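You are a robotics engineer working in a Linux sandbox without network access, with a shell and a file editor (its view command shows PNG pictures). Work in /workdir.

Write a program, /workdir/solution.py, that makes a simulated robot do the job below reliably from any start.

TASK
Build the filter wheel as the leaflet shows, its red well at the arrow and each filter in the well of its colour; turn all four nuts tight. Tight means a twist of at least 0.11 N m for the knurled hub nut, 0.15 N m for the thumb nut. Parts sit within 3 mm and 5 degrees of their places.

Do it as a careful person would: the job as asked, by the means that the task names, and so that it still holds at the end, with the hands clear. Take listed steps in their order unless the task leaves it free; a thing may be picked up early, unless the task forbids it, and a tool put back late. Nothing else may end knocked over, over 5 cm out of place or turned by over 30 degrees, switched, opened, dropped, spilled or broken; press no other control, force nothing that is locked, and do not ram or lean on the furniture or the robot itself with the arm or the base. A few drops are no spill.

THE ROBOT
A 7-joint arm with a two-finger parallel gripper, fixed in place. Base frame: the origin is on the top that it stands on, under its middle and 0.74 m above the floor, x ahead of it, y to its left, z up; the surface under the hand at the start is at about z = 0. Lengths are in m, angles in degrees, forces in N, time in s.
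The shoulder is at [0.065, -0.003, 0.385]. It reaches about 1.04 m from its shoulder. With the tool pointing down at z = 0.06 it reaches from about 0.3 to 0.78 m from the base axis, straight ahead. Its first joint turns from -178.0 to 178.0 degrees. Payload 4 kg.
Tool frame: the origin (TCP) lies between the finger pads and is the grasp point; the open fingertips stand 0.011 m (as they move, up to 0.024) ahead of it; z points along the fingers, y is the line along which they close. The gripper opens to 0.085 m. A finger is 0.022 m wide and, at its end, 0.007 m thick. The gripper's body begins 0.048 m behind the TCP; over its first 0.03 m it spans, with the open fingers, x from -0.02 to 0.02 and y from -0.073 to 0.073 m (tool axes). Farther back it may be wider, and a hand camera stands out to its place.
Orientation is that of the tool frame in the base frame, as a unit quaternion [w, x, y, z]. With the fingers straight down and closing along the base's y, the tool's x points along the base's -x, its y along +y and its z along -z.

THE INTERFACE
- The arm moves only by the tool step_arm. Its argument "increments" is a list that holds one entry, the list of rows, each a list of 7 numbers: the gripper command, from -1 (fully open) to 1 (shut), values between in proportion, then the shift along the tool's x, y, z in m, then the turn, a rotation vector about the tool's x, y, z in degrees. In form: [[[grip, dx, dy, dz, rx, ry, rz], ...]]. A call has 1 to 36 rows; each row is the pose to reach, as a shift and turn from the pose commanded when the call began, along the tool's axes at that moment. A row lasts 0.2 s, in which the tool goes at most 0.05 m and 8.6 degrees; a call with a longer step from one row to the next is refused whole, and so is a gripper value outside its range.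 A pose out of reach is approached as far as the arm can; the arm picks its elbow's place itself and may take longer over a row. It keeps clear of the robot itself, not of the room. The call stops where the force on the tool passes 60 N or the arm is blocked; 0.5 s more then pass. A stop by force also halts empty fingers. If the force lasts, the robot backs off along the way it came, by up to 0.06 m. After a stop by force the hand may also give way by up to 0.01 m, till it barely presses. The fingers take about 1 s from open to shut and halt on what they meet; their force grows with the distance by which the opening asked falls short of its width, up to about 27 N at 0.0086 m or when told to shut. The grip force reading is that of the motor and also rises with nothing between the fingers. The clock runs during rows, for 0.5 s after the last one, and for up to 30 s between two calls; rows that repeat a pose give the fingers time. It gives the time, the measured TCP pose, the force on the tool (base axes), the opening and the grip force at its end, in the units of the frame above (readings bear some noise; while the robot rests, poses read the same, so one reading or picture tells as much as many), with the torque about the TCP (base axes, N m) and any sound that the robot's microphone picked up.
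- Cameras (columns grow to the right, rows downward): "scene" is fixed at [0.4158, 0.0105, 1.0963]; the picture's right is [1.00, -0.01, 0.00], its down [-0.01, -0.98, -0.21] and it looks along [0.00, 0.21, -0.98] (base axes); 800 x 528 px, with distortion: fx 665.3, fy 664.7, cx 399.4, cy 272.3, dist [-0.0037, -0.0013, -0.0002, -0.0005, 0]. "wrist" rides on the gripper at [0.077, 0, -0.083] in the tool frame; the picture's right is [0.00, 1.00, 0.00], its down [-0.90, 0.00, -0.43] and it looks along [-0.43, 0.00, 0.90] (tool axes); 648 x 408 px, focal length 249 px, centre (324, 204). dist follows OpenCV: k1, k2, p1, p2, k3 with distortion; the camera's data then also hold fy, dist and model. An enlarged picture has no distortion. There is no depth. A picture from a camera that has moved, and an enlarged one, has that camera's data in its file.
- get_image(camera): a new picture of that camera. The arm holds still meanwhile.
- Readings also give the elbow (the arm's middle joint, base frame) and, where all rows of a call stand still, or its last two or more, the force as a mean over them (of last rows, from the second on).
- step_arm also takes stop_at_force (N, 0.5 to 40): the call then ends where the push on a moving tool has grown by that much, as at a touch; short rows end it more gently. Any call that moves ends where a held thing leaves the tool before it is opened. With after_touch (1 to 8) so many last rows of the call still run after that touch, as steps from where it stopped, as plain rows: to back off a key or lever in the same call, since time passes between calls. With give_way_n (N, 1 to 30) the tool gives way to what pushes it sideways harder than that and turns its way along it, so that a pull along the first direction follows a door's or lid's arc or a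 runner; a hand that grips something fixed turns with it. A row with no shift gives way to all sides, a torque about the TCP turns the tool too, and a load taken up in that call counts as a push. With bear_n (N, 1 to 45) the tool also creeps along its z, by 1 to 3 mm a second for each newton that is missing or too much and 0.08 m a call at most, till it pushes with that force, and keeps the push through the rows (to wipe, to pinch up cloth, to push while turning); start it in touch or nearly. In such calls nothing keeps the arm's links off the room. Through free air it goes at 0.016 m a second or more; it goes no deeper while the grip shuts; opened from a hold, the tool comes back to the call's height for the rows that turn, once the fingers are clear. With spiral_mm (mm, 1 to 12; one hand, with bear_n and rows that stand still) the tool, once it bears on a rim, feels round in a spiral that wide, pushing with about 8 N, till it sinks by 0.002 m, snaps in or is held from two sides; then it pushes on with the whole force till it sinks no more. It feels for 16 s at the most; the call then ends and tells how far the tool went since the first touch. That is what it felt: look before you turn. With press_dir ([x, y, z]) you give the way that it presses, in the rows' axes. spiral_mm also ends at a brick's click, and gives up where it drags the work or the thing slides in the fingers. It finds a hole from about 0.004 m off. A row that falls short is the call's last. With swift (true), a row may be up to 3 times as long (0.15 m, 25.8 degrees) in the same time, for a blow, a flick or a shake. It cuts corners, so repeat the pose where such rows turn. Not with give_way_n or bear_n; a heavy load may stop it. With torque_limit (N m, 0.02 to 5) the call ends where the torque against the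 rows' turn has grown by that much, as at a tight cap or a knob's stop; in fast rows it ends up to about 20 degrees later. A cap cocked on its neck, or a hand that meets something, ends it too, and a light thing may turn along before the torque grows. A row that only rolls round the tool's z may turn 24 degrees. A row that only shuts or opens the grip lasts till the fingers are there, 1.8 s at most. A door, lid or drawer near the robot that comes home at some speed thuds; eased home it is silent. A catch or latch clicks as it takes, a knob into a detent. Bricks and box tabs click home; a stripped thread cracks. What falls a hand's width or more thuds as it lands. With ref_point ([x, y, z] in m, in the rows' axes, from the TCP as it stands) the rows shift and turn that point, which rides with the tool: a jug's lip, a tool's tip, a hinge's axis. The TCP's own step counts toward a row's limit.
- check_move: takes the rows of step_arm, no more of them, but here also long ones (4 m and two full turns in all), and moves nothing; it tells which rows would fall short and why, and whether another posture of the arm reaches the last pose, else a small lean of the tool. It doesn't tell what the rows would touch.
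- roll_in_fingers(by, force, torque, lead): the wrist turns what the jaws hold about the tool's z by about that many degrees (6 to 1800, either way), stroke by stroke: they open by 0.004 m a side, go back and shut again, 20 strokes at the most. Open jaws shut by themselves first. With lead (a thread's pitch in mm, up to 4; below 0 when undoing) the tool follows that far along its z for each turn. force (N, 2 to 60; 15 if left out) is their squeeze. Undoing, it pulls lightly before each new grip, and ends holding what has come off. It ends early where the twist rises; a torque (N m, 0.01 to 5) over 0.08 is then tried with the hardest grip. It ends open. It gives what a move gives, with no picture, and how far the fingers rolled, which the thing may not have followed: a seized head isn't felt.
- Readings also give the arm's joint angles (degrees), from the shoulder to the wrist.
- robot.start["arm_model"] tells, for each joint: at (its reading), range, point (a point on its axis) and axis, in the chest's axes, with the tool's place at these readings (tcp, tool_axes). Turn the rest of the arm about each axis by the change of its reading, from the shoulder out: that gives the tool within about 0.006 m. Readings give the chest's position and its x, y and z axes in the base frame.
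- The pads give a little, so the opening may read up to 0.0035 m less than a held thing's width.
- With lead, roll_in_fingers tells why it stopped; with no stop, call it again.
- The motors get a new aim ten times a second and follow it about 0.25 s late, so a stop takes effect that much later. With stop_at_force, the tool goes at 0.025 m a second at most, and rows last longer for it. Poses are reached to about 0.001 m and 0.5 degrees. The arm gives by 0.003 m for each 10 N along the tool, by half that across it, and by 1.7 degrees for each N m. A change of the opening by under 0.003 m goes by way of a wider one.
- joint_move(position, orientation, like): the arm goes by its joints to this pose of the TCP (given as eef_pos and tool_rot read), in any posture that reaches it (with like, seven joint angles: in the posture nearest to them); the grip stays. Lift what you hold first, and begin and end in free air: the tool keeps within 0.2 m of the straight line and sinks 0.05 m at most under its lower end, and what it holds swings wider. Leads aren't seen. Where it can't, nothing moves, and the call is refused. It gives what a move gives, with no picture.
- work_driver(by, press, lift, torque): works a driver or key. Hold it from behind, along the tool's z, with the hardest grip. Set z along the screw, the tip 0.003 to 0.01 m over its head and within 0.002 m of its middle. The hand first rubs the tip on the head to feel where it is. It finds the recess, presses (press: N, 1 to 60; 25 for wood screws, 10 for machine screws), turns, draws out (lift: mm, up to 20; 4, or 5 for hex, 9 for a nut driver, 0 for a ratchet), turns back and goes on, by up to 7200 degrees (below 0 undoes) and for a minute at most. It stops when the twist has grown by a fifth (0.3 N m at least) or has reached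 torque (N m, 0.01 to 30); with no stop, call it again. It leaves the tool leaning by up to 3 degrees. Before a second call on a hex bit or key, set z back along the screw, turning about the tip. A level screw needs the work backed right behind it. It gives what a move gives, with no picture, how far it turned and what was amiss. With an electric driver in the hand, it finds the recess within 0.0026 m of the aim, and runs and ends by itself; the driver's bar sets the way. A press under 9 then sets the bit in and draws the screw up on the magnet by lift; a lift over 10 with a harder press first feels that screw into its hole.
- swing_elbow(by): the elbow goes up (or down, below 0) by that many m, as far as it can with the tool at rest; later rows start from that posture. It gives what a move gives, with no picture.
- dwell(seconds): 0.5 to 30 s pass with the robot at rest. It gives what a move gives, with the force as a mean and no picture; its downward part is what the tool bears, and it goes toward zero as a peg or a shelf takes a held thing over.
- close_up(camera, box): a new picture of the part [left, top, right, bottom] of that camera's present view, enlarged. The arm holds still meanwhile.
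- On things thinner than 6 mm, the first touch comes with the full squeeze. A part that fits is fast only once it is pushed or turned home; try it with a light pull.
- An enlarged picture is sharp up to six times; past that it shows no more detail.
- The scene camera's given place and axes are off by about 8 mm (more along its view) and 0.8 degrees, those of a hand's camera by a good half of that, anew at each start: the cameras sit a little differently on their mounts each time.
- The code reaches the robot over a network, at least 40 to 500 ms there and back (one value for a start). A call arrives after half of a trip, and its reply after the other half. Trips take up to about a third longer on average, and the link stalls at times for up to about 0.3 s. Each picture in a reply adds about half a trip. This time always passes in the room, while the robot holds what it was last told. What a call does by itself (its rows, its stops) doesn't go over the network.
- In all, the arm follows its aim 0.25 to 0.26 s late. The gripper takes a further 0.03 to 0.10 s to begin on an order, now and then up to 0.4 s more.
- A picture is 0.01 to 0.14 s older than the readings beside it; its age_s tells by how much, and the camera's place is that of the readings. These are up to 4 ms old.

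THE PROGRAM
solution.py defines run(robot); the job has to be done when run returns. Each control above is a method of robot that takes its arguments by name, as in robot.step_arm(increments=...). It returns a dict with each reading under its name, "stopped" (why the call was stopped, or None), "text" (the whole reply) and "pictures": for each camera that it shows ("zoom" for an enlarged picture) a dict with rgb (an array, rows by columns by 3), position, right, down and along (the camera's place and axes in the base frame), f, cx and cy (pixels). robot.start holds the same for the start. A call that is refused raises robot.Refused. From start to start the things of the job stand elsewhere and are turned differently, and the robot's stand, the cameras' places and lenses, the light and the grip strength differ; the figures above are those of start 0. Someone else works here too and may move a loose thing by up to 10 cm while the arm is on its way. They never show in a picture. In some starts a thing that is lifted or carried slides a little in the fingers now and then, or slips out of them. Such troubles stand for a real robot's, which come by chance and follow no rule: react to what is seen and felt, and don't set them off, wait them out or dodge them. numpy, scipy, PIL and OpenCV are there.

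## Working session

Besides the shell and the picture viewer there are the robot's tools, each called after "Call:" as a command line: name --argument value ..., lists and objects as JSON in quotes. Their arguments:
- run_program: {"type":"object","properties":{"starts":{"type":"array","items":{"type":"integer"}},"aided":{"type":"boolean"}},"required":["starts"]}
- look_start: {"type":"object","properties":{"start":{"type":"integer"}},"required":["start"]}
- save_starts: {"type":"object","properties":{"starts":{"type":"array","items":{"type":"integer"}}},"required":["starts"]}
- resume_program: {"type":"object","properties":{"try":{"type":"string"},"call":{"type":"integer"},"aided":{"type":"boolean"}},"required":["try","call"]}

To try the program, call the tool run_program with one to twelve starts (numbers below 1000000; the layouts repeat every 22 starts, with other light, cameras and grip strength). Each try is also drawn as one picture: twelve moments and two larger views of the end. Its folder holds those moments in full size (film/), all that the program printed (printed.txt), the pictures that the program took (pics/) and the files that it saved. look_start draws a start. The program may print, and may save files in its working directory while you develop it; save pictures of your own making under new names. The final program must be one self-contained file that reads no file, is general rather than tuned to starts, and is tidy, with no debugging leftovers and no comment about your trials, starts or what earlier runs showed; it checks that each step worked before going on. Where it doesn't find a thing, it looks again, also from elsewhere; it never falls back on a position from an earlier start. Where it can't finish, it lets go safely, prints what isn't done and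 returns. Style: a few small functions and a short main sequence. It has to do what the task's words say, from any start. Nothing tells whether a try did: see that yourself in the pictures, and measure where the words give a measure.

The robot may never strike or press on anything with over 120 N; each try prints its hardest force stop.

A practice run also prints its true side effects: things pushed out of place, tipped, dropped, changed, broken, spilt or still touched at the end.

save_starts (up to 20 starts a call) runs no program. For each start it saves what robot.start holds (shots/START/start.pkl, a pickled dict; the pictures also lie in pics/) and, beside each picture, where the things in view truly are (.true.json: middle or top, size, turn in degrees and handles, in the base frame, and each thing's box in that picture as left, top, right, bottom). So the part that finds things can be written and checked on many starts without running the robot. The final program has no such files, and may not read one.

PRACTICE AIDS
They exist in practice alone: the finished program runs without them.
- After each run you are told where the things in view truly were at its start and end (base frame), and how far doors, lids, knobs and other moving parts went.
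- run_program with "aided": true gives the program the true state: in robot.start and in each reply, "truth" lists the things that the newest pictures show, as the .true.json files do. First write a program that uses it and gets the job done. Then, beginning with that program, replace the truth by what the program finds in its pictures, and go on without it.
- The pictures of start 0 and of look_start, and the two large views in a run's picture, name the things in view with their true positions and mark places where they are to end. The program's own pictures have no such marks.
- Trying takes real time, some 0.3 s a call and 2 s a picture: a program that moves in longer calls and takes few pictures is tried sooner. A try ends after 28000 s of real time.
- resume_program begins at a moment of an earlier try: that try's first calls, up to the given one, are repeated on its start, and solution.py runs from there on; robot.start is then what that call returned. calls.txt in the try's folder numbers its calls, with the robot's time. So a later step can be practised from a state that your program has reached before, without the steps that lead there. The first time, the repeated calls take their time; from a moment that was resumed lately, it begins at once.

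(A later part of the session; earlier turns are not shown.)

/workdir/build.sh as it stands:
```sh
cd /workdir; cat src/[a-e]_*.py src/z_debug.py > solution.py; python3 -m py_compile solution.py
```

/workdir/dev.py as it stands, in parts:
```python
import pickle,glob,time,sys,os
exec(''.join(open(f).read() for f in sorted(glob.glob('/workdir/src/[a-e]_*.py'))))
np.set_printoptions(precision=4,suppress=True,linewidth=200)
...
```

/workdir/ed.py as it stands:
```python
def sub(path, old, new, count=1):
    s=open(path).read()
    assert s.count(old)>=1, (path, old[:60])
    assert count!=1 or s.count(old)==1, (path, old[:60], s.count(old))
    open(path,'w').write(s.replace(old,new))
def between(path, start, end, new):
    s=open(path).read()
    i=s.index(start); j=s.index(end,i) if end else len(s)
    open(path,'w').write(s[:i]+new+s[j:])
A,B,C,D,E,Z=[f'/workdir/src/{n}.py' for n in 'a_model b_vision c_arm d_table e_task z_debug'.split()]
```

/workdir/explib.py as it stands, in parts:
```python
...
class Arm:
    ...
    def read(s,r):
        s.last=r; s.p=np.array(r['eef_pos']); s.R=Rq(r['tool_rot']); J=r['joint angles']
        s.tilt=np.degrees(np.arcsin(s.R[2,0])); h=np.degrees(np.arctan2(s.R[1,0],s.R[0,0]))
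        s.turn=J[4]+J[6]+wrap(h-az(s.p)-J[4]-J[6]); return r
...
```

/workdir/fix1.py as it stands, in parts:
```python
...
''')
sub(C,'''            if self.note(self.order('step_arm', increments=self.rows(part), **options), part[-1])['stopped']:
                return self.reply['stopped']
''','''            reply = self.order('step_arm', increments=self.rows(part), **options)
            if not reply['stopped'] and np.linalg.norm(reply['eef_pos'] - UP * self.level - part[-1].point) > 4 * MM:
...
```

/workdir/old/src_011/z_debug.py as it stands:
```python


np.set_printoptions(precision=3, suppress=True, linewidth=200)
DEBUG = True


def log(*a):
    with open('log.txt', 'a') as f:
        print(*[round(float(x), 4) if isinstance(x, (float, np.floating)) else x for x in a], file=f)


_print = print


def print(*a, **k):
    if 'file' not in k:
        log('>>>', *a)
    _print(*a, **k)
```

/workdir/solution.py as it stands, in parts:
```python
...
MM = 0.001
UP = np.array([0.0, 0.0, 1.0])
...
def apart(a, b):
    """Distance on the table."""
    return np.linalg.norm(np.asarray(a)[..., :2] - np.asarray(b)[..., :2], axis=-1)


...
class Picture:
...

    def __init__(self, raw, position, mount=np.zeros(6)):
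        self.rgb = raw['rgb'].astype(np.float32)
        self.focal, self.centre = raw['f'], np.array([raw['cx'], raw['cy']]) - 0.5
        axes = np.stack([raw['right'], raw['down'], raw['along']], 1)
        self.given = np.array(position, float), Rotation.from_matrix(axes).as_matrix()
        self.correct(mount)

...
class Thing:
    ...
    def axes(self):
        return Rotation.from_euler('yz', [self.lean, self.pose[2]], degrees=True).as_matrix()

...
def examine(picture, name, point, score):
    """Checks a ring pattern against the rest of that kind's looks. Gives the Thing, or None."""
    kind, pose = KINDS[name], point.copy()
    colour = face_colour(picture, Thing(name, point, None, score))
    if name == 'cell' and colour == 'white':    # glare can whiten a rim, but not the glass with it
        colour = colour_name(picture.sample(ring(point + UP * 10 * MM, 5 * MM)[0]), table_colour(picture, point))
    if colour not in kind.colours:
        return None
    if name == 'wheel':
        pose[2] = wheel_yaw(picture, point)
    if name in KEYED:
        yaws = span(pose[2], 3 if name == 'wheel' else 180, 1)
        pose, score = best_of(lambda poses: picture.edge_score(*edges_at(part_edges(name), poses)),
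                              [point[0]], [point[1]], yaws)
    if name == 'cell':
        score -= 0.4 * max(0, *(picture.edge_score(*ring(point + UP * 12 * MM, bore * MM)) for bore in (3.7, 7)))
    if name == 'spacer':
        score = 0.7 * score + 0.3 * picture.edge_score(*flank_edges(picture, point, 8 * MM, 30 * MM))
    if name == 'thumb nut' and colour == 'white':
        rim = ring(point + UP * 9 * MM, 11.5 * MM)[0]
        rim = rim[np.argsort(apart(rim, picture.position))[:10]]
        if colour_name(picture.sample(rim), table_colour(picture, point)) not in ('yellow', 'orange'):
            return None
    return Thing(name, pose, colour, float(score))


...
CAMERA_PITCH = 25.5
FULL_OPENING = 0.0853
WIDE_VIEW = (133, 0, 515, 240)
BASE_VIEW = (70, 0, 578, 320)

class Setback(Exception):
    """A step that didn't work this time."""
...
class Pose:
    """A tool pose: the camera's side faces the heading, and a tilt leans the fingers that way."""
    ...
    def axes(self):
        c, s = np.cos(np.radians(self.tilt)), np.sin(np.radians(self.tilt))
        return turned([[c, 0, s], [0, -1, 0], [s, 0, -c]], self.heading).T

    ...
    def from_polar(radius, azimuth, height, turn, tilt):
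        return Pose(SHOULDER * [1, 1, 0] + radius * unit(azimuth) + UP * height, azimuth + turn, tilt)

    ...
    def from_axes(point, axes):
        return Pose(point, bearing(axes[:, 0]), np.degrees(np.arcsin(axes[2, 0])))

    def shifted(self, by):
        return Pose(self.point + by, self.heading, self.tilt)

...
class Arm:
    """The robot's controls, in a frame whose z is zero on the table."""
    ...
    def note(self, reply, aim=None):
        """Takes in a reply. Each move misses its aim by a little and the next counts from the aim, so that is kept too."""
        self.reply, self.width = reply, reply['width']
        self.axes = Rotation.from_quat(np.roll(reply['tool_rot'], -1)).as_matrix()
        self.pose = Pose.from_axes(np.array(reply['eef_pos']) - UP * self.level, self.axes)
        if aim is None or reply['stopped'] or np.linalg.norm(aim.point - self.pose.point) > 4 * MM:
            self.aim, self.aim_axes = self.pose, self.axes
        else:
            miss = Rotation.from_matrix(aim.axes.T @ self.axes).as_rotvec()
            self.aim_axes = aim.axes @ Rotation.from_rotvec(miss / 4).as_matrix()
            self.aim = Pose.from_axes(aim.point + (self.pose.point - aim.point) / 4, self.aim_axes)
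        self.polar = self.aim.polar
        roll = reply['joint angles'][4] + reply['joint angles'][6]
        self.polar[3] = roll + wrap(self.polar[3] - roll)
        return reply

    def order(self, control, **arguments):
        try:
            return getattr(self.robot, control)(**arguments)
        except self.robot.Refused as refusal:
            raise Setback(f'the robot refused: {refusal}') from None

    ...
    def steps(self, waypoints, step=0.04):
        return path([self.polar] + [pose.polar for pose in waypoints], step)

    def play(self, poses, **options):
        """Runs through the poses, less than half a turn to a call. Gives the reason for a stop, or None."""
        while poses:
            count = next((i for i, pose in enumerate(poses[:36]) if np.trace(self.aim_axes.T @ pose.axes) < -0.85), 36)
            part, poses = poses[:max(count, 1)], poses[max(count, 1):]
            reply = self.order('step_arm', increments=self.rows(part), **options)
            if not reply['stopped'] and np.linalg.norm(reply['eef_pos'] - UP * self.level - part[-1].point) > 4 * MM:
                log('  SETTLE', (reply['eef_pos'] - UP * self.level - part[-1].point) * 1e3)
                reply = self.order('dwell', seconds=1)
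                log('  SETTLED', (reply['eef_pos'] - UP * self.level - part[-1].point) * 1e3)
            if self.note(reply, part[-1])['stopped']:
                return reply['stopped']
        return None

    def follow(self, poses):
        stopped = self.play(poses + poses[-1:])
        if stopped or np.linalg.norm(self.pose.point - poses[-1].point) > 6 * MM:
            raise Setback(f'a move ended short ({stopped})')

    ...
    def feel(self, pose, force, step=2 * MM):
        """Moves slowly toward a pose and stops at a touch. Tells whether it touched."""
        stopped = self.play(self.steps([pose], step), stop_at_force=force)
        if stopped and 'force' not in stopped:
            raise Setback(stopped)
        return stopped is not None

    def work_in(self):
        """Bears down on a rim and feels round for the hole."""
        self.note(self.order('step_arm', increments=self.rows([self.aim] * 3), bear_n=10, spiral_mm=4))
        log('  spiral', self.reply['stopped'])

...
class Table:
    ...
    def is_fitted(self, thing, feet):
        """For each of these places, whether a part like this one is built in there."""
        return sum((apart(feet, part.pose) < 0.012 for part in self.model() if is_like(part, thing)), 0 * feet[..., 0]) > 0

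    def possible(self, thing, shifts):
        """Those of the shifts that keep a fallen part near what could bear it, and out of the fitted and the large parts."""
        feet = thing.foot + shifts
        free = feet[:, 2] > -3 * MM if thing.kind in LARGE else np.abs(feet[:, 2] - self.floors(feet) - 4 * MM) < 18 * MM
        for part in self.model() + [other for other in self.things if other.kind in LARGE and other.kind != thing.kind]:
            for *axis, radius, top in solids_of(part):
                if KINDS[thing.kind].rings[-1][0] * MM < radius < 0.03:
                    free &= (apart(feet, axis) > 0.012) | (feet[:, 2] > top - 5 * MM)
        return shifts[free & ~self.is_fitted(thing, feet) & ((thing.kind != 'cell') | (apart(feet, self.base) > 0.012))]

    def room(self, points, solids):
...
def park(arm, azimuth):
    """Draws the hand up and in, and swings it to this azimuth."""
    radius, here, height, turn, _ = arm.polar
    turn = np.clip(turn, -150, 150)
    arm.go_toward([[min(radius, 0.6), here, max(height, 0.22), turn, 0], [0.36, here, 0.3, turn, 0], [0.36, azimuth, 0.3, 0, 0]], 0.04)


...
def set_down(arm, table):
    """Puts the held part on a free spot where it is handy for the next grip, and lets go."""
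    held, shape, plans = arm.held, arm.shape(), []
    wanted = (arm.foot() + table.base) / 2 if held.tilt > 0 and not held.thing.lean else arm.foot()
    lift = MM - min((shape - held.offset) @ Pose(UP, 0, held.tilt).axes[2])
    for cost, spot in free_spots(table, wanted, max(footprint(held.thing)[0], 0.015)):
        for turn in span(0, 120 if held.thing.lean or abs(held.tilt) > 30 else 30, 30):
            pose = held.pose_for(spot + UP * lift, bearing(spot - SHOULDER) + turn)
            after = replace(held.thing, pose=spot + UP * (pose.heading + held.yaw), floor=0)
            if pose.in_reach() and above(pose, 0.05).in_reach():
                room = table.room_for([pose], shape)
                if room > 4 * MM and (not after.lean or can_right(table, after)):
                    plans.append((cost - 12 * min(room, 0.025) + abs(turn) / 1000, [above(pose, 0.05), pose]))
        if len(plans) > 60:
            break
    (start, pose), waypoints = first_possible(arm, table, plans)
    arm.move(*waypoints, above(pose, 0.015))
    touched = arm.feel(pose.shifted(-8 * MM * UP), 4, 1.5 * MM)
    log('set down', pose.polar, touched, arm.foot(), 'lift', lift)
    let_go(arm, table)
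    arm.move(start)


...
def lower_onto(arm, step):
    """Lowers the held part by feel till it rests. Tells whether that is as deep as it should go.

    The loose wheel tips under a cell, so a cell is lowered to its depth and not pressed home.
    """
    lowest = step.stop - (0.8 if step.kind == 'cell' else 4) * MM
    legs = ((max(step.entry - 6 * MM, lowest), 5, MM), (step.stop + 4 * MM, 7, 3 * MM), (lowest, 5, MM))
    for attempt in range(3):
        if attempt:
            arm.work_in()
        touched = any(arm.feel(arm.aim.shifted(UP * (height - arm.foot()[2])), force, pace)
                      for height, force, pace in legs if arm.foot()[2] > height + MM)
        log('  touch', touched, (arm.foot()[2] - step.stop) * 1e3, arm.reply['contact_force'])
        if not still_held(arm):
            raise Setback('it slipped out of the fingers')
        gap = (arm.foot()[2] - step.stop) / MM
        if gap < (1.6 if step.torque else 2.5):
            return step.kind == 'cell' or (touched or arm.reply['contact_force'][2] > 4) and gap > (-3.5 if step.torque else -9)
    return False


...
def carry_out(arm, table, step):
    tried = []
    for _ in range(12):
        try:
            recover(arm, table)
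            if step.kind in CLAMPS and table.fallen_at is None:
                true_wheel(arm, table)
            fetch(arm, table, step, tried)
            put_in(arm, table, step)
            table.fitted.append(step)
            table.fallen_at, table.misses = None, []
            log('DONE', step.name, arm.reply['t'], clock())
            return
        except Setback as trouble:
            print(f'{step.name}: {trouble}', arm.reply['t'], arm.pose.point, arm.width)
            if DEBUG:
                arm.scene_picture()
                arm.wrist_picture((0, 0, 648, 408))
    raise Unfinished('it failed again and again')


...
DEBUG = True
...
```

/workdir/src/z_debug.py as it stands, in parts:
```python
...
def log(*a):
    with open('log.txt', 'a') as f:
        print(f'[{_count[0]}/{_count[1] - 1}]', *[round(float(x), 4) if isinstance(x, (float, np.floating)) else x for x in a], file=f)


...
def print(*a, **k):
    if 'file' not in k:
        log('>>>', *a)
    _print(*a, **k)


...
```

```bash
cd /workdir && python3 - <<'E'
import re,glob,numpy as np
rows=[]
for f in sorted(glob.glob('runs/037_*/log.txt')+glob.glob('runs/025_*/log.txt')):
    L=open(f).read().split('\n')
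    for i,l in enumerate(L):
        m=re.search(r'  over \[(.*?)\]',l)
        if m:
            v=np.array(list(map(float,m.group(1).split())))
            nxt=[x for x in L[i+1:i+14]]
            end=next((k for k,x in enumerate(nxt) if 'DONE' in x or '>>>' in x or '  over' in x),len(nxt)-1)
            sp=sum('spiral' in x for x in nxt[:end])
            kind=re.search(r'sight (\D+) \[',L[i-1]).group(1)
            rows.append((np.hypot(*v),sp,kind))
            if sp: print(f[5:17],l[:40],kind,sp,'| prev:',[x[x.index(']')+1:][:46] for x in L[i-5:i] if 'SETTLED' in x or ' base' in x or 'sight' in x][-3:])
r=np.array([x[0] for x in rows]); print(len(r),np.percentile(r,[50,90,97,100]).round(2))
for k in set(x[2] for x in rows): print(k,sum(x[2]==k for x in rows),sum(x[1]>0 for x in rows if x[2]==k))
E
sed -n 197,233p runs/037_start318/log.txt | cut -c1-170; sed -n 12,20p runs/037_start317/calls.txt | cut -c1-200
```

```text
025_start300 [299/100]   over [ 0.247 -0.329] 0.1002 disc 1 | prev: ['   sight disc [-0.019 -0.197  0.     0.   ] 0.', '   base [ 0.351 -0.354  0.005] [44. 46.]', '   sight disc [-0.166 -0.212  0.     0.   ] 0.']
025_start300 [324/108]   over [0.558 0.743] -0.0137 hub nut 1 | prev: ['   sight hub nut [ 0.303 -0.378  0.     0.   ]', '   base [-0.03  -0.033 -0.002] [52. 51.]', '   sight hub nut [ 1.238 -0.262  0.     0.   ]']
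025_start301 [405/148]   over [-0.889  0.672] 0.0579 spacer 1 | prev: ['   sight spacer [ 0.512 -0.256  0.     0.   ] ', '   base [ 0.344 -0.125 -0.036] [53.588 41.412]', '   sight spacer [ 0.793 -0.121  0.     0.   ] ']
025_start303 [311/110]   over [-0.318  1.486] 0.0412 disc 1 | prev: ['   sight disc [ 0.187 -0.212  0.     0.   ] 0.', '   base [ 0.    -0.171 -0.045] [45. 45.]', '   sight disc [-0.075 -0.535  0.     0.   ] 0.']
025_start304 [75/30]   over [ 0.69  -0.169] 0.0913 wheel 1 | prev: ['   sight wheel [ 1.144 -0.799  0.065  0.253] 0', '   base [ 0.318 -0.341 -0.047] [32. 35.]', '   sight wheel [ 0.717 -0.792  0.027  0.25 ] 0']
025_start304 [295/104]   over [-0.792 -0.655] -0.0671 hub nut 1 | prev: ['   sight hub nut [ 0.276 -0.716  0.     0.   ]', '   base [-0.121  0.049  0.028] [52. 50.]', '   sight hub nut [ 0.2   -0.791  0.     0.   ]']
025_start304 [359/120]   over [-1.044  0.424] -0.1195 spacer 1 | prev: ['   sight spacer [ 1.415 -0.709  0.     0.   ] ', '   base [-0.265 -0.699  0.087] [52. 49.]', '   sight spacer [ 1.747 -0.919  0.     0.   ] ']
025_start306 [320/106]   over [-0.754  1.234] 0.0749 spacer 1 | prev: ['   sight spacer [0.574 0.297 0.    0.   ] 0.59', '   base [-0.036  0.281 -0.003] [49.981 52.019]', '   sight spacer [0.218 0.471 0.    0.   ] 0.84']
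025_start306 [348/115]   over [ 0.515 -0.525] -0.1242 spacer 1 | prev: ['   sight spacer [0.315 0.301 0.    0.   ] 0.64', '   base [ 0.424  0.007 -0.026] [55.976 46.024]', '   sight spacer [0.137 0.52  0.    0.   ] 0.88']
025_start308 [288/99]   over [-1.229  1.241] 0.2476 spacer 1 | prev: ['   sight spacer [-0.581  0.275  0.     0.   ] ', '   base [0.087 0.093 0.033] [50. 49.]', '   sight spacer [-0.237 -0.015  0.     0.   ] ']
025_start308 [493/152]   over [0.816 0.393] 0.1789 thumb nut 1 | prev: ['   sight thumb nut [0.177 0.127 0.    0.   ] 0', '   base [-0.405  0.317 -0.042] [46.345 47.655]', '   sight thumb nut [0.445 0.086 0.    0.   ] 0']
025_start309 [264/94]   over [-0.299 -0.142] 0.095 hub nut 1 | prev: ['   sight hub nut [ 0.286 -0.341  0.     0.   ]', '   base [-0.254 -0.378 -0.005] [51.981 49.019]', '   sight hub nut [ 0.068 -0.498  0.     0.   ]']
025_start309 [497/155]   over [ 0.426 -0.457] 0.0093 thumb nut 1 | prev: ['   sight thumb nut [-0.186 -0.455  0.     0.  ', '   base [-0.242  0.21   0.179] [50.465 44.535]', '   sight thumb nut [-0.227 -0.353  0.     0.  ']
025_start310 [78/30]   over [-0.289 -1.285] -0.2356 wheel 1 | prev: ['   sight wheel [ 0.595 -0.193 -0.198  0.094] 0', '   base [0.089 0.29  0.12 ] [38.345 41.655]', '   sight wheel [ 0.271 -0.39  -0.142 -0.147] 0']
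025_start310 [103/37]   over [-3.636  2.352] 0.3258 cell 1 | prev: ['   sight cell [-0.07  -0.146  0.     0.   ] 0.', '   base [-1.191 -1.061 -0.162] [37.441 60.559]', '   sight cell [-0.171 -0.226  0.     0.   ] 0.']
037_start312 [457/152]   over [0.038 0.697] -0.1516 thumb nut 1 | prev: ['   sight thumb nut [-0.086  0.247  0.     0.  ', '   base [-0.184  0.081  0.047] [45.206 41.794]', '   sight thumb nut [-0.078 -0.23   0.     0.  ']
037_start314 [180/57]   over [-0.944  0.179] -0.2085 cell 1 | prev: ['   sight cell [-0.041  0.153  0.     0.   ] 0.', '   base [ 0.105 -0.088 -0.   ] [37.552 61.448]', '   sight cell [ 0.025 -0.05   0.     0.   ] 0.']
037_start314 [380/119]   over [-0.019  0.242] 0.256 spacer 1 | prev: ['   sight spacer [0.213 0.021 0.    0.   ] 0.96', '   base [-0.215  0.122  0.037] [51.595 50.405]', '   sight spacer [0.022 0.233 0.    0.   ] 0.81']
037_start314 [450/142]   over [ 1.249 -0.266] -0.1341 spacer 1 | prev: ['   sight spacer [1.06  0.089 0.    0.   ] 0.61', '   base [ 0.212 -0.122  0.006] [56.618 47.382]', '   sight spacer [ 1.014 -0.186  0.     0.   ] ']
037_start316 [46/20]   over [0.258 1.667] 0.0198 bush 1 | prev: ['   sight bush [ 0.089 -0.495  0.     0.   ] 0.', '   base [-0.136 -0.222 -0.09 ] [73. 67.]', '   sight bush [ 0.207 -0.179  0.     0.   ] 0.']
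037_start316 [402/124]   over [-1.137  0.58 ] -0.0487 spacer 1 | prev: ['   sight spacer [-0.485 -0.142  0.     0.   ] ', '   base [ 0.086 -0.127  0.025] [52.949 54.051]', '   sight spacer [-0.268 -0.189  0.     0.   ] ']
037_start316 [430/132]   over [-1.093  0.562] -0.2969 cover 1 | prev: ['   SETTLED [-3.694  0.135  0.843]', '   base [ 0.013 -0.022 -0.005] [48.794 43.206]', '   sight cover [ 0.66  -0.142 -0.24  -0.351] 0']
037_start316 [455/139]   over [ 1.052 -0.156] 0.0071 thumb nut 1 | prev: ['   base [-0.644 -0.466 -0.184] [48.095 49.905]', '   SETTLED [-3.426  1.228 -1.702]', '   sight thumb nut [ 0.083 -0.28   0.     0.  ']
037_start317 [351/119]   over [ 1.323 -0.697] -0.1114 disc 1 | prev: ['   SETTLED [-4.895  0.994  2.504]', '   base [-0.246 -0.048 -0.003] [49.373 43.627]', '   sight disc [-0.181 -0.326  0.     0.   ] 0.']
037_start317 [446/147]   over [-0.111 -0.099] 0.0051 spacer 1 | prev: ['   sight spacer [ 0.465 -0.307  0.     0.   ] ', '   base [-0.076  0.176 -0.055] [50.095 50.905]', '   sight spacer [0.378 0.016 0.    0.   ] 0.78']
037_start317 [519/169]   over [0.438 0.89 ] 0.0285 thumb nut 1 | prev: ['   SETTLED [ 0.786 -4.492 -2.996]', '   base [ 0.063 -0.097 -0.03 ] [44.071 40.929]', '   sight thumb nut [-1.282 -0.383  0.     0.  ']
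037_start318 [239/79]   over [-0.374 -1.307] -0.0224 cell 1 | prev: ['   sight cell [ 0.264 -0.089  0.     0.   ] 0.', '   base [-0.543  0.577  0.208] [57.829 48.171]', '   sight cell [ 0.25  -0.035  0.     0.   ] 0.']
037_start318 [379/117]   over [-0.663  1.418] -0.1876 spacer 1 | prev: ['   sight spacer [ 0.504 -0.013  0.     0.   ] ', '   base [-0.342 -0.271  0.249] [44.052 58.948]', '   sight spacer [0.465 0.049 0.    0.   ] 0.71']
037_start318 [407/126]   over [-1.214  0.314] -0.3109 spacer 1 | prev: ['   sight spacer [ 0.085 -0.197  0.     0.   ] ', '   base [ 0.081 -0.382  0.019] [53.507 48.493]', '   sight spacer [-0.089 -0.259  0.     0.   ] ']
037_start319 [348/116]   over [0.135 0.227] 0.3278 spacer 1 | prev: ['   sight spacer [0.259 0.134 0.    0.   ] 0.73', '   base [ 0.006 -0.041  0.113] [50.698 48.302]', '   sight spacer [-0.027  0.607  0.     0.   ] ']
037_start319 [439/140]   over [0.712 1.725] 0.0633 thumb nut 1 | prev: ['   sight thumb nut [-0.283  0.071  0.     0.  ', '   base [ 0.254  0.157 -0.057] [48.191 49.809]', '   sight thumb nut [-0.389  0.125  0.     0.  ']
037_start321 [352/111]   over [-0.253  0.714] -0.0119 spacer 1 | prev: ['   sight spacer [-1.585 -0.411  0.     0.   ] ', '   base [ 0.208 -0.241 -0.016] [43.095 60.905]', '   sight spacer [-1.408 -0.308  0.     0.   ] ']
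037_start321 [445/140]   over [1.076 0.655] 0.0402 thumb nut 1 | prev: ['   sight thumb nut [ 1.186 -0.445  0.     0.  ', '   base [-0.019 -0.292  0.008] [46. 41.]', '   sight thumb nut [ 0.859 -0.604  0.     0.  ']
037_start322 [45/20]   over [-2.062 -0.354] -0.0507 bush 1 | prev: ['   sight bush [0.015 0.302 0.    0.   ] 0.4783', '   base [ 0.085  0.032 -0.051] [71. 71.]', '   sight bush [0.243 0.101 0.    0.   ] 0.5629']
037_start322 [252/83]   over [-0.727  0.886] 0.1879 disc 1 | prev: ['   sight disc [0.487 0.598 0.    0.   ] 0.6073', '   base [0.18  0.194 0.008] [45. 46.]', '   sight disc [0.791 0.458 0.    0.   ] 0.6099']
037_start323 [330/109]   over [-0.138  0.31 ] -0.1556 spacer 1 | prev: ['   sight spacer [ 0.217 -0.132  0.     0.   ] ', '   base [-0.203  0.094  0.03 ] [51.12 51.88]', '   sight spacer [ 0.266 -0.401  0.     0.   ] ']
387 [0.8  1.69 2.24 4.33]
bush 24 2
thumb nut 66 7
disc 23 4
cell 139 3
hub nut 23 3
wheel 24 2
spacer 66 14
cover 22 1
[366/113]   rest spacer [0.565 0.09  0.   ] [(0, 31, 0.68), (90, 5, 0.34)]
[366/113]   sight spacer [-0.671  0.077  0.     0.   ] 0.6427
[366/113] located spacer white [0.044 0.112 0.   ] [564.855  91.343   0.   ] 0.5517 lean 0 floor 0.0 
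[369/114]   sight spacer [ 0.633 -0.268  0.     0.   ] 0.8583
[372/114] picked [  0.513  10.256   0.046 -90.      0.   ] err [-0.255 -0.343  0.322] width 0.0156 to 0.0 0.0 off [-0.329 -0.    46.773] room 5.3028
[373/115]   sight spacer [ 0.504 -0.013  0.     0.   ] 0.8314
[376/116]   base [-0.342 -0.271  0.249] [44.052 58.948]
[376/116]   wheel -0.0476 0.5228 -0.7976
[378/117]   sight spacer [0.465 0.049 0.    0.   ] 0.7139
[379/117]   over [-0.663  1.418] -0.1876
[380/117]   touch True 50.8013 [0.3, 0.3, 1.5]
[381/117]   spiral None
[382/117]   touch True -0.2997 [2.0, -0.4, 0.3]
[385/118]   sight spacer [-3.956 -0.768  0.     0.   ] 0.6786
[387/119]   base [-3.041  2.508 -0.205] [55.75 53.25]
[387/119]   wheel -0.0929 0.5822 -0.5929
[390/120]   sight spacer [0.384 1.096 0.    0.   ] 0.708
[390/120] DONE spacer 882.9 real 1636 cpu 196
[395/122]   rest spacer [ 0.563 -0.015  0.   ] [(0, 35, 0.73), (90, -2, 0.28)]
[395/122]   sight spacer [-0.37   0.406  0.     0.   ] 0.7497
[395/122] located spacer white [-0.181  0.41   0.   ] [563.64  -14.651   0.   ] 0.687 lean 0 floor 0.0 
[398/123]   sight spacer [0.723 0.098 0.    0.   ] 0.8329
[400/123] picked [ 0.504 -1.666  0.046  0.     0.   ] err [-0.44  -0.449 -0.778] width 0.0158 to 0.0 0.0 off [ 0.428 -0.    45.675] room 48.9197
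[401/124]   sight spacer [ 0.085 -0.197  0.     0.   ] 0.906
[404/125]   base [ 0.081 -0.382  0.019] [53.507 48.493]
[404/125]   wheel -0.1118 0.4939 -0.6118
[406/126]   sight spacer [-0.089 -0.259  0.     0.   ] 0.8661
[407/126]   over [-1.214  0.314] -0.3109
[409/126]   touch True 40.5986 [-0.4, 0.1, 0.8]
[410/126]   STOP stopped in row 3: it sank and bears again, or is held from two sides; the commanded pose is now the measured one 0.0158
[410/126]   spiral stopped in row 3: it sank and bears again, or is held from two sides; the commanded pose is now the measured one
[411/126]   touch True -0.2008 [-0.3, -0.7, 0.3]
[414/127]   sight spacer [-1.475 -3.173  0.     0.   ] 0.255
[416/128]   base [-2.556 -1.001 -1.411] [59.731 44.269]
[416/128]   wheel 0.0493 0.5227 0.7993
[419/129]   sight spacer [0.252 0.058 0.    0.   ] 0.754
[419/129] DONE spacer 949.3 real 1773 cpu 215
12 33.8 s close_up
13 35.4 s check_move
14 41.2 s step_arm
15 42.9 s dwell
16 43.1 s check_move
17 47.5 s step_arm
18 49.2 s dwell
19 49.4 s check_move
20 52.5 s step_arm
```

```bash
cd /workdir && python3 - <<'E'
import re,glob,numpy as np
ent={'bush':53.3,'wheel':41.3,'cell':6.5,'disc':23.3,'hub nut':3.8,'spacer':52,'cover':18.1,'thumb nut':4}
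out=[]
for f in sorted(glob.glob('runs/037_*/log.txt')+glob.glob('runs/02[1-5]_*/log.txt')):
    L=open(f).read().split('\n')
    for i,l in enumerate(L):
        if '  spiral' in l:
            j=max(k for k in range(i) if '  touch' in L[k]); o=max(k for k in range(i) if '  over' in L[k])
            kind=re.search(r'sight (\D+) \[',L[o-1]).group(1)
            g=float(L[j].split()[3]); F=L[j][L[j].rindex('['):]
            n=next((x for x in L[i:] if '  touch' in x),''); b=next((x for x in L[i:] if '  base' in x),'')
            m=re.search(r'base \[(.*?)\]',b); v=list(map(float,m.group(1).split())) if m else [0,0,0]
            out.append(f"{kind:9} below entry {ent[kind]-g:5.1f} F {F:18} {'None' if 'None' in l else 'sank'} -> {float(n.split()[3]):5.1f} base {np.hypot(*v[:2]):.1f}")
print('\n'.join(sorted(out)))
E
```

```text
bush      below entry  13.0 F [-0.3, -0.6, -0.5] sank ->  -0.0 base 0.5
bush      below entry  13.1 F [-1.9, 2.0, 0.5]   sank ->  -0.8 base 0.2
bush      below entry  13.4 F [-0.5, -0.2, 0.9]  sank ->  -0.3 base 1.9
cell      below entry   0.7 F [0.2, 0.3, 0.8]    sank ->  -1.5 base 0.5
cell      below entry   1.4 F [-0.6, -0.2, 1.6]  None ->  -0.7 base 0.4
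cell      below entry   1.8 F [-0.7, 0.1, 0.6]   sank ->  -2.0 base 0.8
cell      below entry   2.3 F [0.6, -0.2, 1.3]   sank ->  -1.9 base 1.3
cell      below entry   2.7 F [-0.4, -0.1, 2.0]  None ->  -1.5 base 0.3
cell      below entry   2.8 F [-0.1, 0.8, 1.0]   sank ->  -1.6 base 0.1
cover     below entry   3.2 F [-0.1, 0.6, -1.8]  None ->  -1.6 base 1.2
cover     below entry  10.5 F [-1.0, 0.4, -0.8]  None ->  -2.3 base 0.8
disc      below entry  11.1 F [0.3, -0.1, 0.1]   sank ->  -0.2 base 0.3
disc      below entry  11.6 F [-0.2, 0.2, 0.2]   sank ->  -0.6 base 0.4
disc      below entry  13.8 F [0.4, -0.8, 0.7]   sank ->   0.2 base 0.5
disc      below entry  13.9 F [-0.2, -0.6, -0.3] None ->   0.3 base 0.3
hub nut   below entry   0.3 F [0.0, -0.3, 0.4]   sank ->  -8.1 base 0.6
hub nut   below entry   0.3 F [0.6, 0.2, 0.1]    sank ->  -7.1 base 0.1
hub nut   below entry   0.8 F [0.6, 0.6, -0.3]   None ->  -8.3 base 0.3
hub nut   below entry   1.3 F [-0.1, 0.5, 0.2]   None ->  -0.8 base 3.3
hub nut   below entry   1.3 F [0.0, -0.2, 0.8]   sank ->  -0.2 base 0.3
hub nut   below entry   1.4 F [-0.2, -0.3, -0.9] sank ->  -0.7 base 1.1
hub nut   below entry   1.8 F [0.1, -0.9, -0.1]  sank ->  -0.3 base 0.0
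hub nut   below entry  -0.1 F [-0.2, -0.3, 0.2]  sank ->   1.3 base 0.1
hub nut   below entry  -0.1 F [0.0, -0.2, 0.7]   sank ->  -5.1 base 0.2
spacer    below entry   0.8 F [-0.5, 0.2, -0.1]  sank ->  -0.1 base 0.3
spacer    below entry   1.2 F [0.1, -0.1, -0.3]  sank ->   0.0 base 0.3
spacer    below entry   1.2 F [0.3, 0.3, 1.5]    None ->  -0.3 base 3.9
spacer    below entry   1.5 F [-0.1, -0.6, 1.2]  sank ->   0.0 base 0.7
spacer    below entry   1.5 F [-0.2, 0.4, 0.1]   sank ->   0.1 base 0.6
spacer    below entry   1.5 F [-0.3, -0.5, -0.2] sank ->  -0.1 base 1.4
spacer    below entry   1.9 F [0.6, 0.2, 0.8]    sank ->  -0.3 base 0.4
spacer    below entry   2.0 F [-1.4, -1.2, -0.4] sank ->  -0.1 base 0.1
spacer    below entry   2.0 F [0.3, 0.0, 0.6]    sank ->  -0.2 base 1.8
spacer    below entry   3.3 F [3.0, -0.9, -0.5]  sank ->  -0.8 base 0.4
spacer    below entry  10.9 F [-0.3, -0.9, 0.3]  sank ->   0.2 base 0.3
spacer    below entry  11.0 F [-0.1, -1.4, 0.1]  sank ->   0.0 base 1.3
spacer    below entry  11.1 F [0.1, 1.2, 1.2]    None ->  -0.2 base 1.2
spacer    below entry  11.3 F [-0.2, 2.7, -0.7]  sank ->  -0.4 base 1.1
spacer    below entry  11.3 F [-0.7, 0.2, 0.3]   sank ->  -0.2 base 0.4
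spacer    below entry  11.4 F [-0.4, 0.1, 0.8]   sank ->  -0.2 base 2.7
spacer    below entry  11.4 F [0.5, -0.6, 1.6]   sank ->  -0.2 base 0.2
spacer    below entry  11.5 F [-1.2, 2.5, -0.9]  sank ->   0.2 base 0.2
spacer    below entry  11.7 F [1.1, -3.8, 0.5]   None ->  -1.0 base 1.6
spacer    below entry  12.2 F [0.3, 1.7, -0.1]   sank ->  -1.1 base 0.7
thumb nut below entry   0.1 F [0.4, -0.4, 0.8]   sank ->  -1.0 base 0.2
thumb nut below entry   1.1 F [0.3, -0.6, 0.3]   sank ->  -1.9 base 1.0
thumb nut below entry   1.5 F [-0.2, 0.4, -0.7]  None ->  -1.1 base 0.2
thumb nut below entry   1.5 F [-0.3, -0.2, -0.4] sank ->  -0.7 base 0.7
thumb nut below entry   1.6 F [-0.5, -0.1, 0.1]  sank ->  -0.2 base 0.1
thumb nut below entry   1.9 F [-0.3, -0.5, -0.1] None ->  -2.1 base 1.3
thumb nut below entry   1.9 F [0.9, 0.2, -0.4]   sank ->  -1.0 base 0.2
thumb nut below entry   2.0 F [-1.7, 0.4, 0.9]   sank ->  -0.1 base 0.9
thumb nut below entry  -0.1 F [-0.5, -0.1, 0.2]  sank ->  -6.2 base 0.3
wheel     below entry  12.4 F [-1.0, 0.2, -1.2]  sank ->   0.5 base 1.0
wheel     below entry  13.0 F [0.1, 0.2, -1.0]   sank ->   0.5 base 1.6
wheel     below entry  13.2 F [0.7, -0.1, -1.7]  sank ->   0.0 base 0.6
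wheel     below entry  13.4 F [-0.7, 0.0, -0.4]  sank ->  -0.1 base 0.6
```

```bash
cd /workdir && sh build.sh && cat > short.py <<'E'


def run(robot):
    arm = Arm(robot)
    def go(tag, pose, step=0.04):
        poses = arm.steps([pose], step)
        poses = (poses + poses[-1:])[:36]
        reply = arm.order('step_arm', increments=arm.rows(poses))
        extra = [t for t in reply['text'].split('\n') if t.split(':')[0] not in ('t', 'eef_pos', 'tool_rot', 'contact_force', 'ft_torque', 'width', 'grip_force', 'joint angles', 'elbow', 'chest position', 'chest axes') and 'mean' not in t]
        print(tag, (reply['eef_pos'] - poses[-1].point) * 1e3, reply['stopped'], extra)
        arm.note(reply, poses[-1])
    park(arm, -20)
    for k, r in enumerate((0.7, 0.74, 0.76, 0.78, 0.85)):
        go(f'out {r}', Pose.from_polar(r, -20, 0.3, 0, 0))
        go('back', Pose.from_polar(0.6, -20, 0.3, 0, 0))
E
cat short.py >> solution.py
```

```text
(no output)
```

Call:
run_program --starts '[251]' --aided true

```text
start 251: the program ran to its end; ended at 30 s after 12 calls; force stops 0; side effects: none; picture: runs/038_start251/film.png
truly, at the start (base frame, m): wheel base middle [0.415, 0.232, 0.035], turned 1.0 degrees; bronze bush middle [0.215, 0.119, 0.006], turned -134.0 degrees; filter wheel middle [0.188, 0.307, 0.009], turned 20.0 degrees; filter cell middle [0.796, 0.341, 0.008], turned 178.0 degrees; filter cell middle [0.566, 0.072, 0.008], turned 15.0 degrees; filter cell middle [0.349, 0.089, 0.008], turned 100.0 degrees; filter cell middle [0.67, 0.213, 0.008], turned -166.0 degrees; filter cell middle [0.65, 0.162, 0.008], turned -90.0 degrees; filter cell middle [0.86, 0.284, 0.008], turned -78.0 degrees; clamp disc middle [-0.014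, 0.408, 0.007], turned -80.0 degrees; spacer sleeve middle [0.312, 0.414, 0.019], turned -177.0 degrees; spacer sleeve middle [0.04, 0.34, 0.019], turned 88.0 degrees; spacer sleeve middle [0.112, 0.414, 0.019], turned 109.0 degrees; wheel cover middle [0.625, 0.361, 0.009], turned 0.0 degrees; knurled hub nut middle [0.063, 0.396, 0.006], turned -114.0 degrees; thumb nut middle [0.72, 0.211, 0.007], turned -17.0 degrees
truly, at the end (base frame, m): wheel base middle [0.415, 0.232, 0.035], turned 1.0 degrees; bronze bush middle [0.215, 0.119, 0.006], turned -134.0 degrees; filter wheel middle [0.188, 0.307, 0.009], turned 20.0 degrees; filter cell middle [0.796, 0.341, 0.008], turned 178.0 degrees; filter cell middle [0.566, 0.072, 0.008], turned 15.0 degrees; filter cell middle [0.349, 0.089, 0.008], turned 100.0 degrees; filter cell middle [0.67, 0.213, 0.008], turned -166.0 degrees; filter cell middle [0.65, 0.162, 0.008], turned -90.0 degrees; filter cell middle [0.86, 0.284, 0.008], turned -78.0 degrees; clamp disc middle [-0.014, 0.408, 0.007], turned -80.0 degrees; spacer sleeve middle [0.312, 0.414, 0.019], turned -177.0 degrees; spacer sleeve middle [0.04, 0.34, 0.019], turned 88.0 degrees; spacer sleeve middle [0.112, 0.414, 0.019], turned 109.0 degrees; wheel cover middle [0.625, 0.361, 0.009], turned 0.0 degrees; knurled hub nut middle [0.063, 0.396, 0.006], turned -114.0 degrees; thumb nut middle [0.72, 0.211, 0.007], turned -17.0 degrees
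out 0.7 [ 0.415  1.214 -1.1  ] None ["joints allow a turn about the tool's z of: [170.0, -170.0]"]
back [-2.916 -0.788 -0.6  ] None ["joints allow a turn about the tool's z of: [200.0, -200.0]"]
out 0.74 [-36.373  12.895  -0.8  ] None ['out of reach, approached as far as the arm can: row 3 (row 3: joint 4 at its end (1 is at the shoulder); short by 0.004 m and 0.0 degrees)', "joints allow a turn about the tool's z of: [170.0, -170.0]"]
back [ 0.484  1.512 -1.2  ] None ["joints allow a turn about the tool's z of: [200.0, -190.0]"]
out 0.76 [-55.866  21.835  -0.4  ] None ['out of reach, approached as far as the arm can: row 4 (row 4: joint 4 at its end (1 is at the shoulder); short by 0.028 m and 0.0 degrees)', "joints allow a turn about the tool's z of: [170.0, -170.0]"]
back [-0.116 -0.888  0.5  ] None ["joints allow a turn about the tool's z of: [200.0, -190.0]"]
out 0.78 [-75.06   26.476   1.9  ] None ['out of reach, approached as far as the arm can: row 3 (row 3: joint 4 at its end (1 is at the shoulder); short by 0.007 m and 0.0 degrees)', "joints allow a turn about the tool's z of: [170.0, -170.0]"]
back [-1.116 -0.188 -1.3  ] None ["joints allow a turn about the tool's z of: [200.0, -190.0]"]
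out 0.85 [-141.139   48.717   -0.1  ] None ['out of reach, approached as far as the arm can: row 3 (row 3: joint 4 at its end (1 is at the shoulder); short by 0.005 m and 0.0 degrees)', "joints allow a turn about the tool's z of: [170.0, -170.0]"]
back [ 3.584  0.412 -0.9  ] None ["joints allow a turn about the tool's z of: [200.0, -190.0]"]
```

```bash
cd /workdir && cat > fix5.py <<'E'
from ed import *
between(C,'''        """Takes in a reply.''','''        self.polar = self.aim.polar''','''        """Takes in a reply. Each move misses its aim by a little and the next counts from the aim, so that is kept too."""
        self.reply, self.width = reply, reply['width']
        self.axes = Rotation.from_quat(np.roll(reply['tool_rot'], -1)).as_matrix()
        self.pose = Pose.from_axes(np.array(reply['eef_pos']) - UP * self.level, self.axes)
        if aim is None or reply['stopped'] or 'out of reach' in reply['text']:
            self.aim, self.aim_axes = self.pose, self.axes
        else:
            miss, twist = self.pose.point - aim.point, Rotation.from_matrix(aim.axes.T @ self.axes).as_rotvec()
            share = np.clip(np.linalg.norm(miss) / LARGEST_MISS, 0.25, 1)
            self.aim_axes = aim.axes @ Rotation.from_rotvec(share * twist).as_matrix()
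            self.aim = Pose.from_axes(aim.point + share * miss, self.aim_axes)
''')
sub(C,'FULL_OPENING = 0.0853\n','FULL_OPENING = 0.0853\nLARGEST_MISS = 10 * MM\n')
between(C,'''            reply = self.order('step_arm', increments=self.rows(part), **options)''','''        return None

    def follow''','''            if self.note(self.order('step_arm', increments=self.rows(part), **options), part[-1])['stopped']:
                return self.reply['stopped']
''')
sub(C,'poses[-1].point) > 6 * MM:','poses[-1].point) > LARGEST_MISS:')
sub(C,'''    def work_in(self):
        """Bears down on a rim and feels round for the hole."""
        self.note(self.order('step_arm', increments=self.rows([self.aim] * 3), bear_n=10, spiral_mm=4))''','''    def work_in(self, spiral_mm):
        """Bears down on a rim and feels round for the hole."""
        self.note(self.order('step_arm', increments=self.rows([self.aim] * 3), bear_n=10, spiral_mm=spiral_mm))''')
sub(E,'''    for attempt in range(3):
        if attempt:
            arm.work_in()
''','''    for spiral_mm in (0, 3, 4):
        if spiral_mm:
            arm.work_in(spiral_mm)
''')
sub(D,'''        return shifts[free & ~self.is_fitted(thing, feet) & ((thing.kind != 'cell') | (apart(feet, self.base) > 0.012))]
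''','''        free &= ~self.is_fitted(thing, feet) & ((thing.kind != 'cell') | (apart(feet, self.base) > 0.012))
        if not free.any():
            raise Setback('it cannot be resting there')
        return shifts[free]
''')
E
python3 fix5.py && cat > final.py <<'E'
"""Writes the tidy solution.py from src/."""
import glob, re, ast
s = ''.join(open(f).read() for f in sorted(glob.glob('/workdir/src/[a-e]_*.py')))
s = re.sub(r'(?m)^( *)if DEBUG:\n(\1 +.*\n)+', '', s)
s = re.sub(r'(?m)^( *except Setback) as trouble:\n *log\(.*\n', r'\1:\n', s)
s = re.sub(r'(?m)^ *log\(.*\n', '', s)
s = s.replace("print(f'{step.name}: {trouble}', arm.reply['t'], arm.pose.point, arm.width)", "print(f'{step.name}: {trouble}.')")
s = s.replace("    touched = arm.feel(pose.shifted(-8 * MM * UP), 4, 1.5 * MM)", "    arm.feel(pose.shifted(-8 * MM * UP), 4, 1.5 * MM)")
s = re.sub(r'\n+(# -{20})', r'\n\n\n\1', s).rstrip() + '\n'
assert not re.search(r'(?<![.\w])log\(|DEBUG|truth|clock\(|true_state|test_torque', s)
tree = ast.parse(s)
open('/workdir/solution.py', 'w').write(s)
names = [n.id for n in ast.walk(tree) if isinstance(n, ast.Name) and isinstance(n.ctx, ast.Load)] + [n.attr for n in ast.walk(tree) if isinstance(n, ast.Attribute)]
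for n in ast.walk(tree):
    if isinstance(n, (ast.FunctionDef, ast.ClassDef)) and n.name not in names and n.name not in ('run', '__init__'): print('unused def', n.name)
    if isinstance(n, (ast.Import, ast.ImportFrom)):
        for a in n.names:
            if (a.asname or a.name) not in names: print('unused import', a.name)
    if isinstance(n, ast.FunctionDef):
        loads = {m.id for m in ast.walk(n) if isinstance(m, ast.Name) and isinstance(m.ctx, ast.Load)}
        for m in ast.walk(n):
            v = m.id if isinstance(m, ast.Name) and isinstance(m.ctx, ast.Store) else m.arg if isinstance(m, ast.arg) else None
            if v and v not in loads and v != '_': print('unused local', n.name, v)
        if n.end_lineno - n.lineno > 26: print('long', n.name, n.end_lineno - n.lineno + 1)
for n in tree.body:
    if isinstance(n, ast.Assign):
        for m in ast.walk(n):
            if isinstance(m, ast.Name) and isinstance(m.ctx, ast.Store) and m.id not in names: print('unused const', m.id)
import builtins, symtable
top = symtable.symtable(s, 'solution.py', 'exec'); known = {x.get_name() for x in top.get_symbols() if x.is_assigned() or x.is_imported() or x.is_namespace()} | set(dir(builtins))
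def walk(t):
    for x in t.get_symbols():
        if x.is_global() and x.get_name() not in known: print('undefined', t.get_name(), x.get_name())
    for c in t.get_children(): walk(c)
walk(top)
L = s.split('\n'); print(len(L), 'lines; over 125:', [i + 1 for i, l in enumerate(L) if len(l) > 125], max(map(len, L)))
E
python3 final.py; awk 'length>125{print FNR": "$0}' solution.py; grep -n "#" solution.py | grep -v "# ---" | cut -c1-170
```

```text
unused local blueness green
long find_leaflet 28
long pick 30
1811 lines; over 125: [217, 475, 481, 535, 544, 605, 844, 1051, 1057, 1098, 1101, 1102, 1117, 1190, 1211, 1371, 1488, 1690] 139
217:         other = self.with_pixels(cv2.warpAffine(cv2.GaussianBlur(self.rgb, (0, 0), 0.4 / scale), np.c_[scale * np.eye(2), -corner],
475:     hidden = np.any((apart(rays, UP) < body[:, 0] - 1e-5) & (rays[..., 2] > body[:, 1]) & (rays[..., 2] < body[:, 2]), (1, 2))
481:     """For each pixel: above 0 where it has one of these colours, below where not, 0 where that can't be told from the table."""
535:     coarse, fine = [[(view, cv2.GaussianBlur(tint(view.rgb, table_colour(picture, guess.foot), colours_of(guess)), (0, 0), 1))
544:     return best if best.kind not in LARGE or face_colour(pictures[0], best) in KINDS[best.kind].colours else replace(best, score=0)
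605:         return (points[shown] - top) @ spin.T + top + foot + turned([ahead, aside, 0], heading) * MM, directions[shown] @ spin.T
844:         points = np.concatenate([rim * share for share in np.linspace(1, 0.2, 5 if self.thing.kind in LARGE else 2)] + [rim + UP * 4 * MM])
1051:                  solid(self.base, 6.5 * MM, 69.3 * MM)] + [solid(post, 4.5 * MM, 68 * MM) for post in placed(POSTS, self.base)]
1057:         """All obstacles but the leaflet. Except to grip a thing, the hand keeps out of the space that the model will fill."""
1098:         """False for what only looks like a part on the table: a drawing on the leaflet, a bit of the model or of the robot."""
1101:             self.on_base(thing.pose) or behind_board(picture, self.leaflet, thing.pose) or beside(thing.foot, ROBOT).min() < 0
1102:             or any(apart(picture.on_level(top, part.floor + footprint(part)[1]), part.pose) < 0.012 for part in self.model()))
1117:                        and sum(apart(thing.pose, other.pose) < 0.008 for other in self.misses) < 2), key=lambda thing: -thing.score)
1190:     arm.go_toward([[min(radius, 0.6), here, max(height, 0.22), turn, 0], [0.36, here, 0.3, turn, 0], [0.36, azimuth, 0.3, 0, 0]], 0.04)
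1211:     table.update([thing for tile in tiles for thing in loose_parts(table, arm.scene_picture(tile), table.base, 0.68, sought)])
1371:     """Grips to choose from, each with a cost for being rough: askew, shallow, or with the part off the middle of the pads."""
1488:     patches = [partial(look_at, Pose.from_polar(radius, azimuth + side, 0, 0, 0).point) for radius, sides in rows for side in sides]
1690:             return step.kind == 'cell' or (touched or arm.reply['contact_force'][2] > 4) and gap > (-3.5 if step.torque else -9)
24:    radius: float       # of its footprint
26:    rings: tuple        # (radius, height) of the round edges seen from above, the bore's last
27:    face: tuple         # (radius, height) at which its colour shows
29:    grip: tuple         # width between the pads, and height of the fingertips over its foot
30:    body: tuple         # (radius, bottom, top) of its cylinders, the widest first
31:    leans: tuple = ()   # how far from upright it can come to rest after a fall
47:LARGE = ('wheel', 'disc', 'cover')      # the parts that are a plate with a hub
48:KEYED = ('wheel', 'cover')      # the parts whose yaw matters
49:CLAMPS = ('disc', 'hub nut', 'cover')   # those that go on only with the wheel's red well at the arrow
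51:# The base's frame has its origin under the spindle, and the arrow on its -y axis.
270:    pose: np.ndarray    # x, y, yaw
273:    lean: float = 0.0   # of its axis from upright, toward the yaw
274:    floor: float = 0.0  # the height of what it rests on
299:    ahead: float        # mm
300:    aside: float        # mm
401:    if name == 'cell' and colour == 'white':    # glare can whiten a rim, but not the glass with it
574:    compact = -(xx + yy) / 2 - np.hypot((xx - yy) / 2, xy)    # the weaker curvature, which a long edge lacks
828:    offset: np.ndarray      # of its foot, in the tool frame
829:    yaw: float              # from the tool's heading
830:    tilt: float             # of the tool
832:    mark: Sighting = None   # how the hand camera saw it, if the grip is upright and centred
840:        if self.thing.kind == 'cover':      # the yaw of one that fell is not known
987:WORK_AREA, SEARCH_AREA = (0.42, 0.28), (0.72, 0.4)     # how far they extend from the base, along the table and across it
988:WALL = 0.145    # the hand stays within this far behind the leaflet's foot, which leaves room for the forearm
1029:        self.wheel_turn = 0.0   # by which the mounted wheel's red well is off the arrow
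1030:        self.things = []        # the loose parts
1031:        self.fitted = []        # the steps done
1032:        self.fallen_at = None   # where the part that is to be fitted has left the hand
1033:        self.misses = []        # sightings on which the fingers closed and did not find the part
1472:                    thing.pose[2] += 180    # its ends look alike, so the top is where it was put
1539:    table.fallen_at = thing.foot    # should the grip fail, the part may not be resting flat
1630:    entry: float            # the height of its foot where it meets the post or the well
1631:    stop: float             # where it comes to rest by itself
1632:    seat: float             # where it is in the end
1634:    torque: float = 0.0     # N m, the twist at which a nut is tight
```

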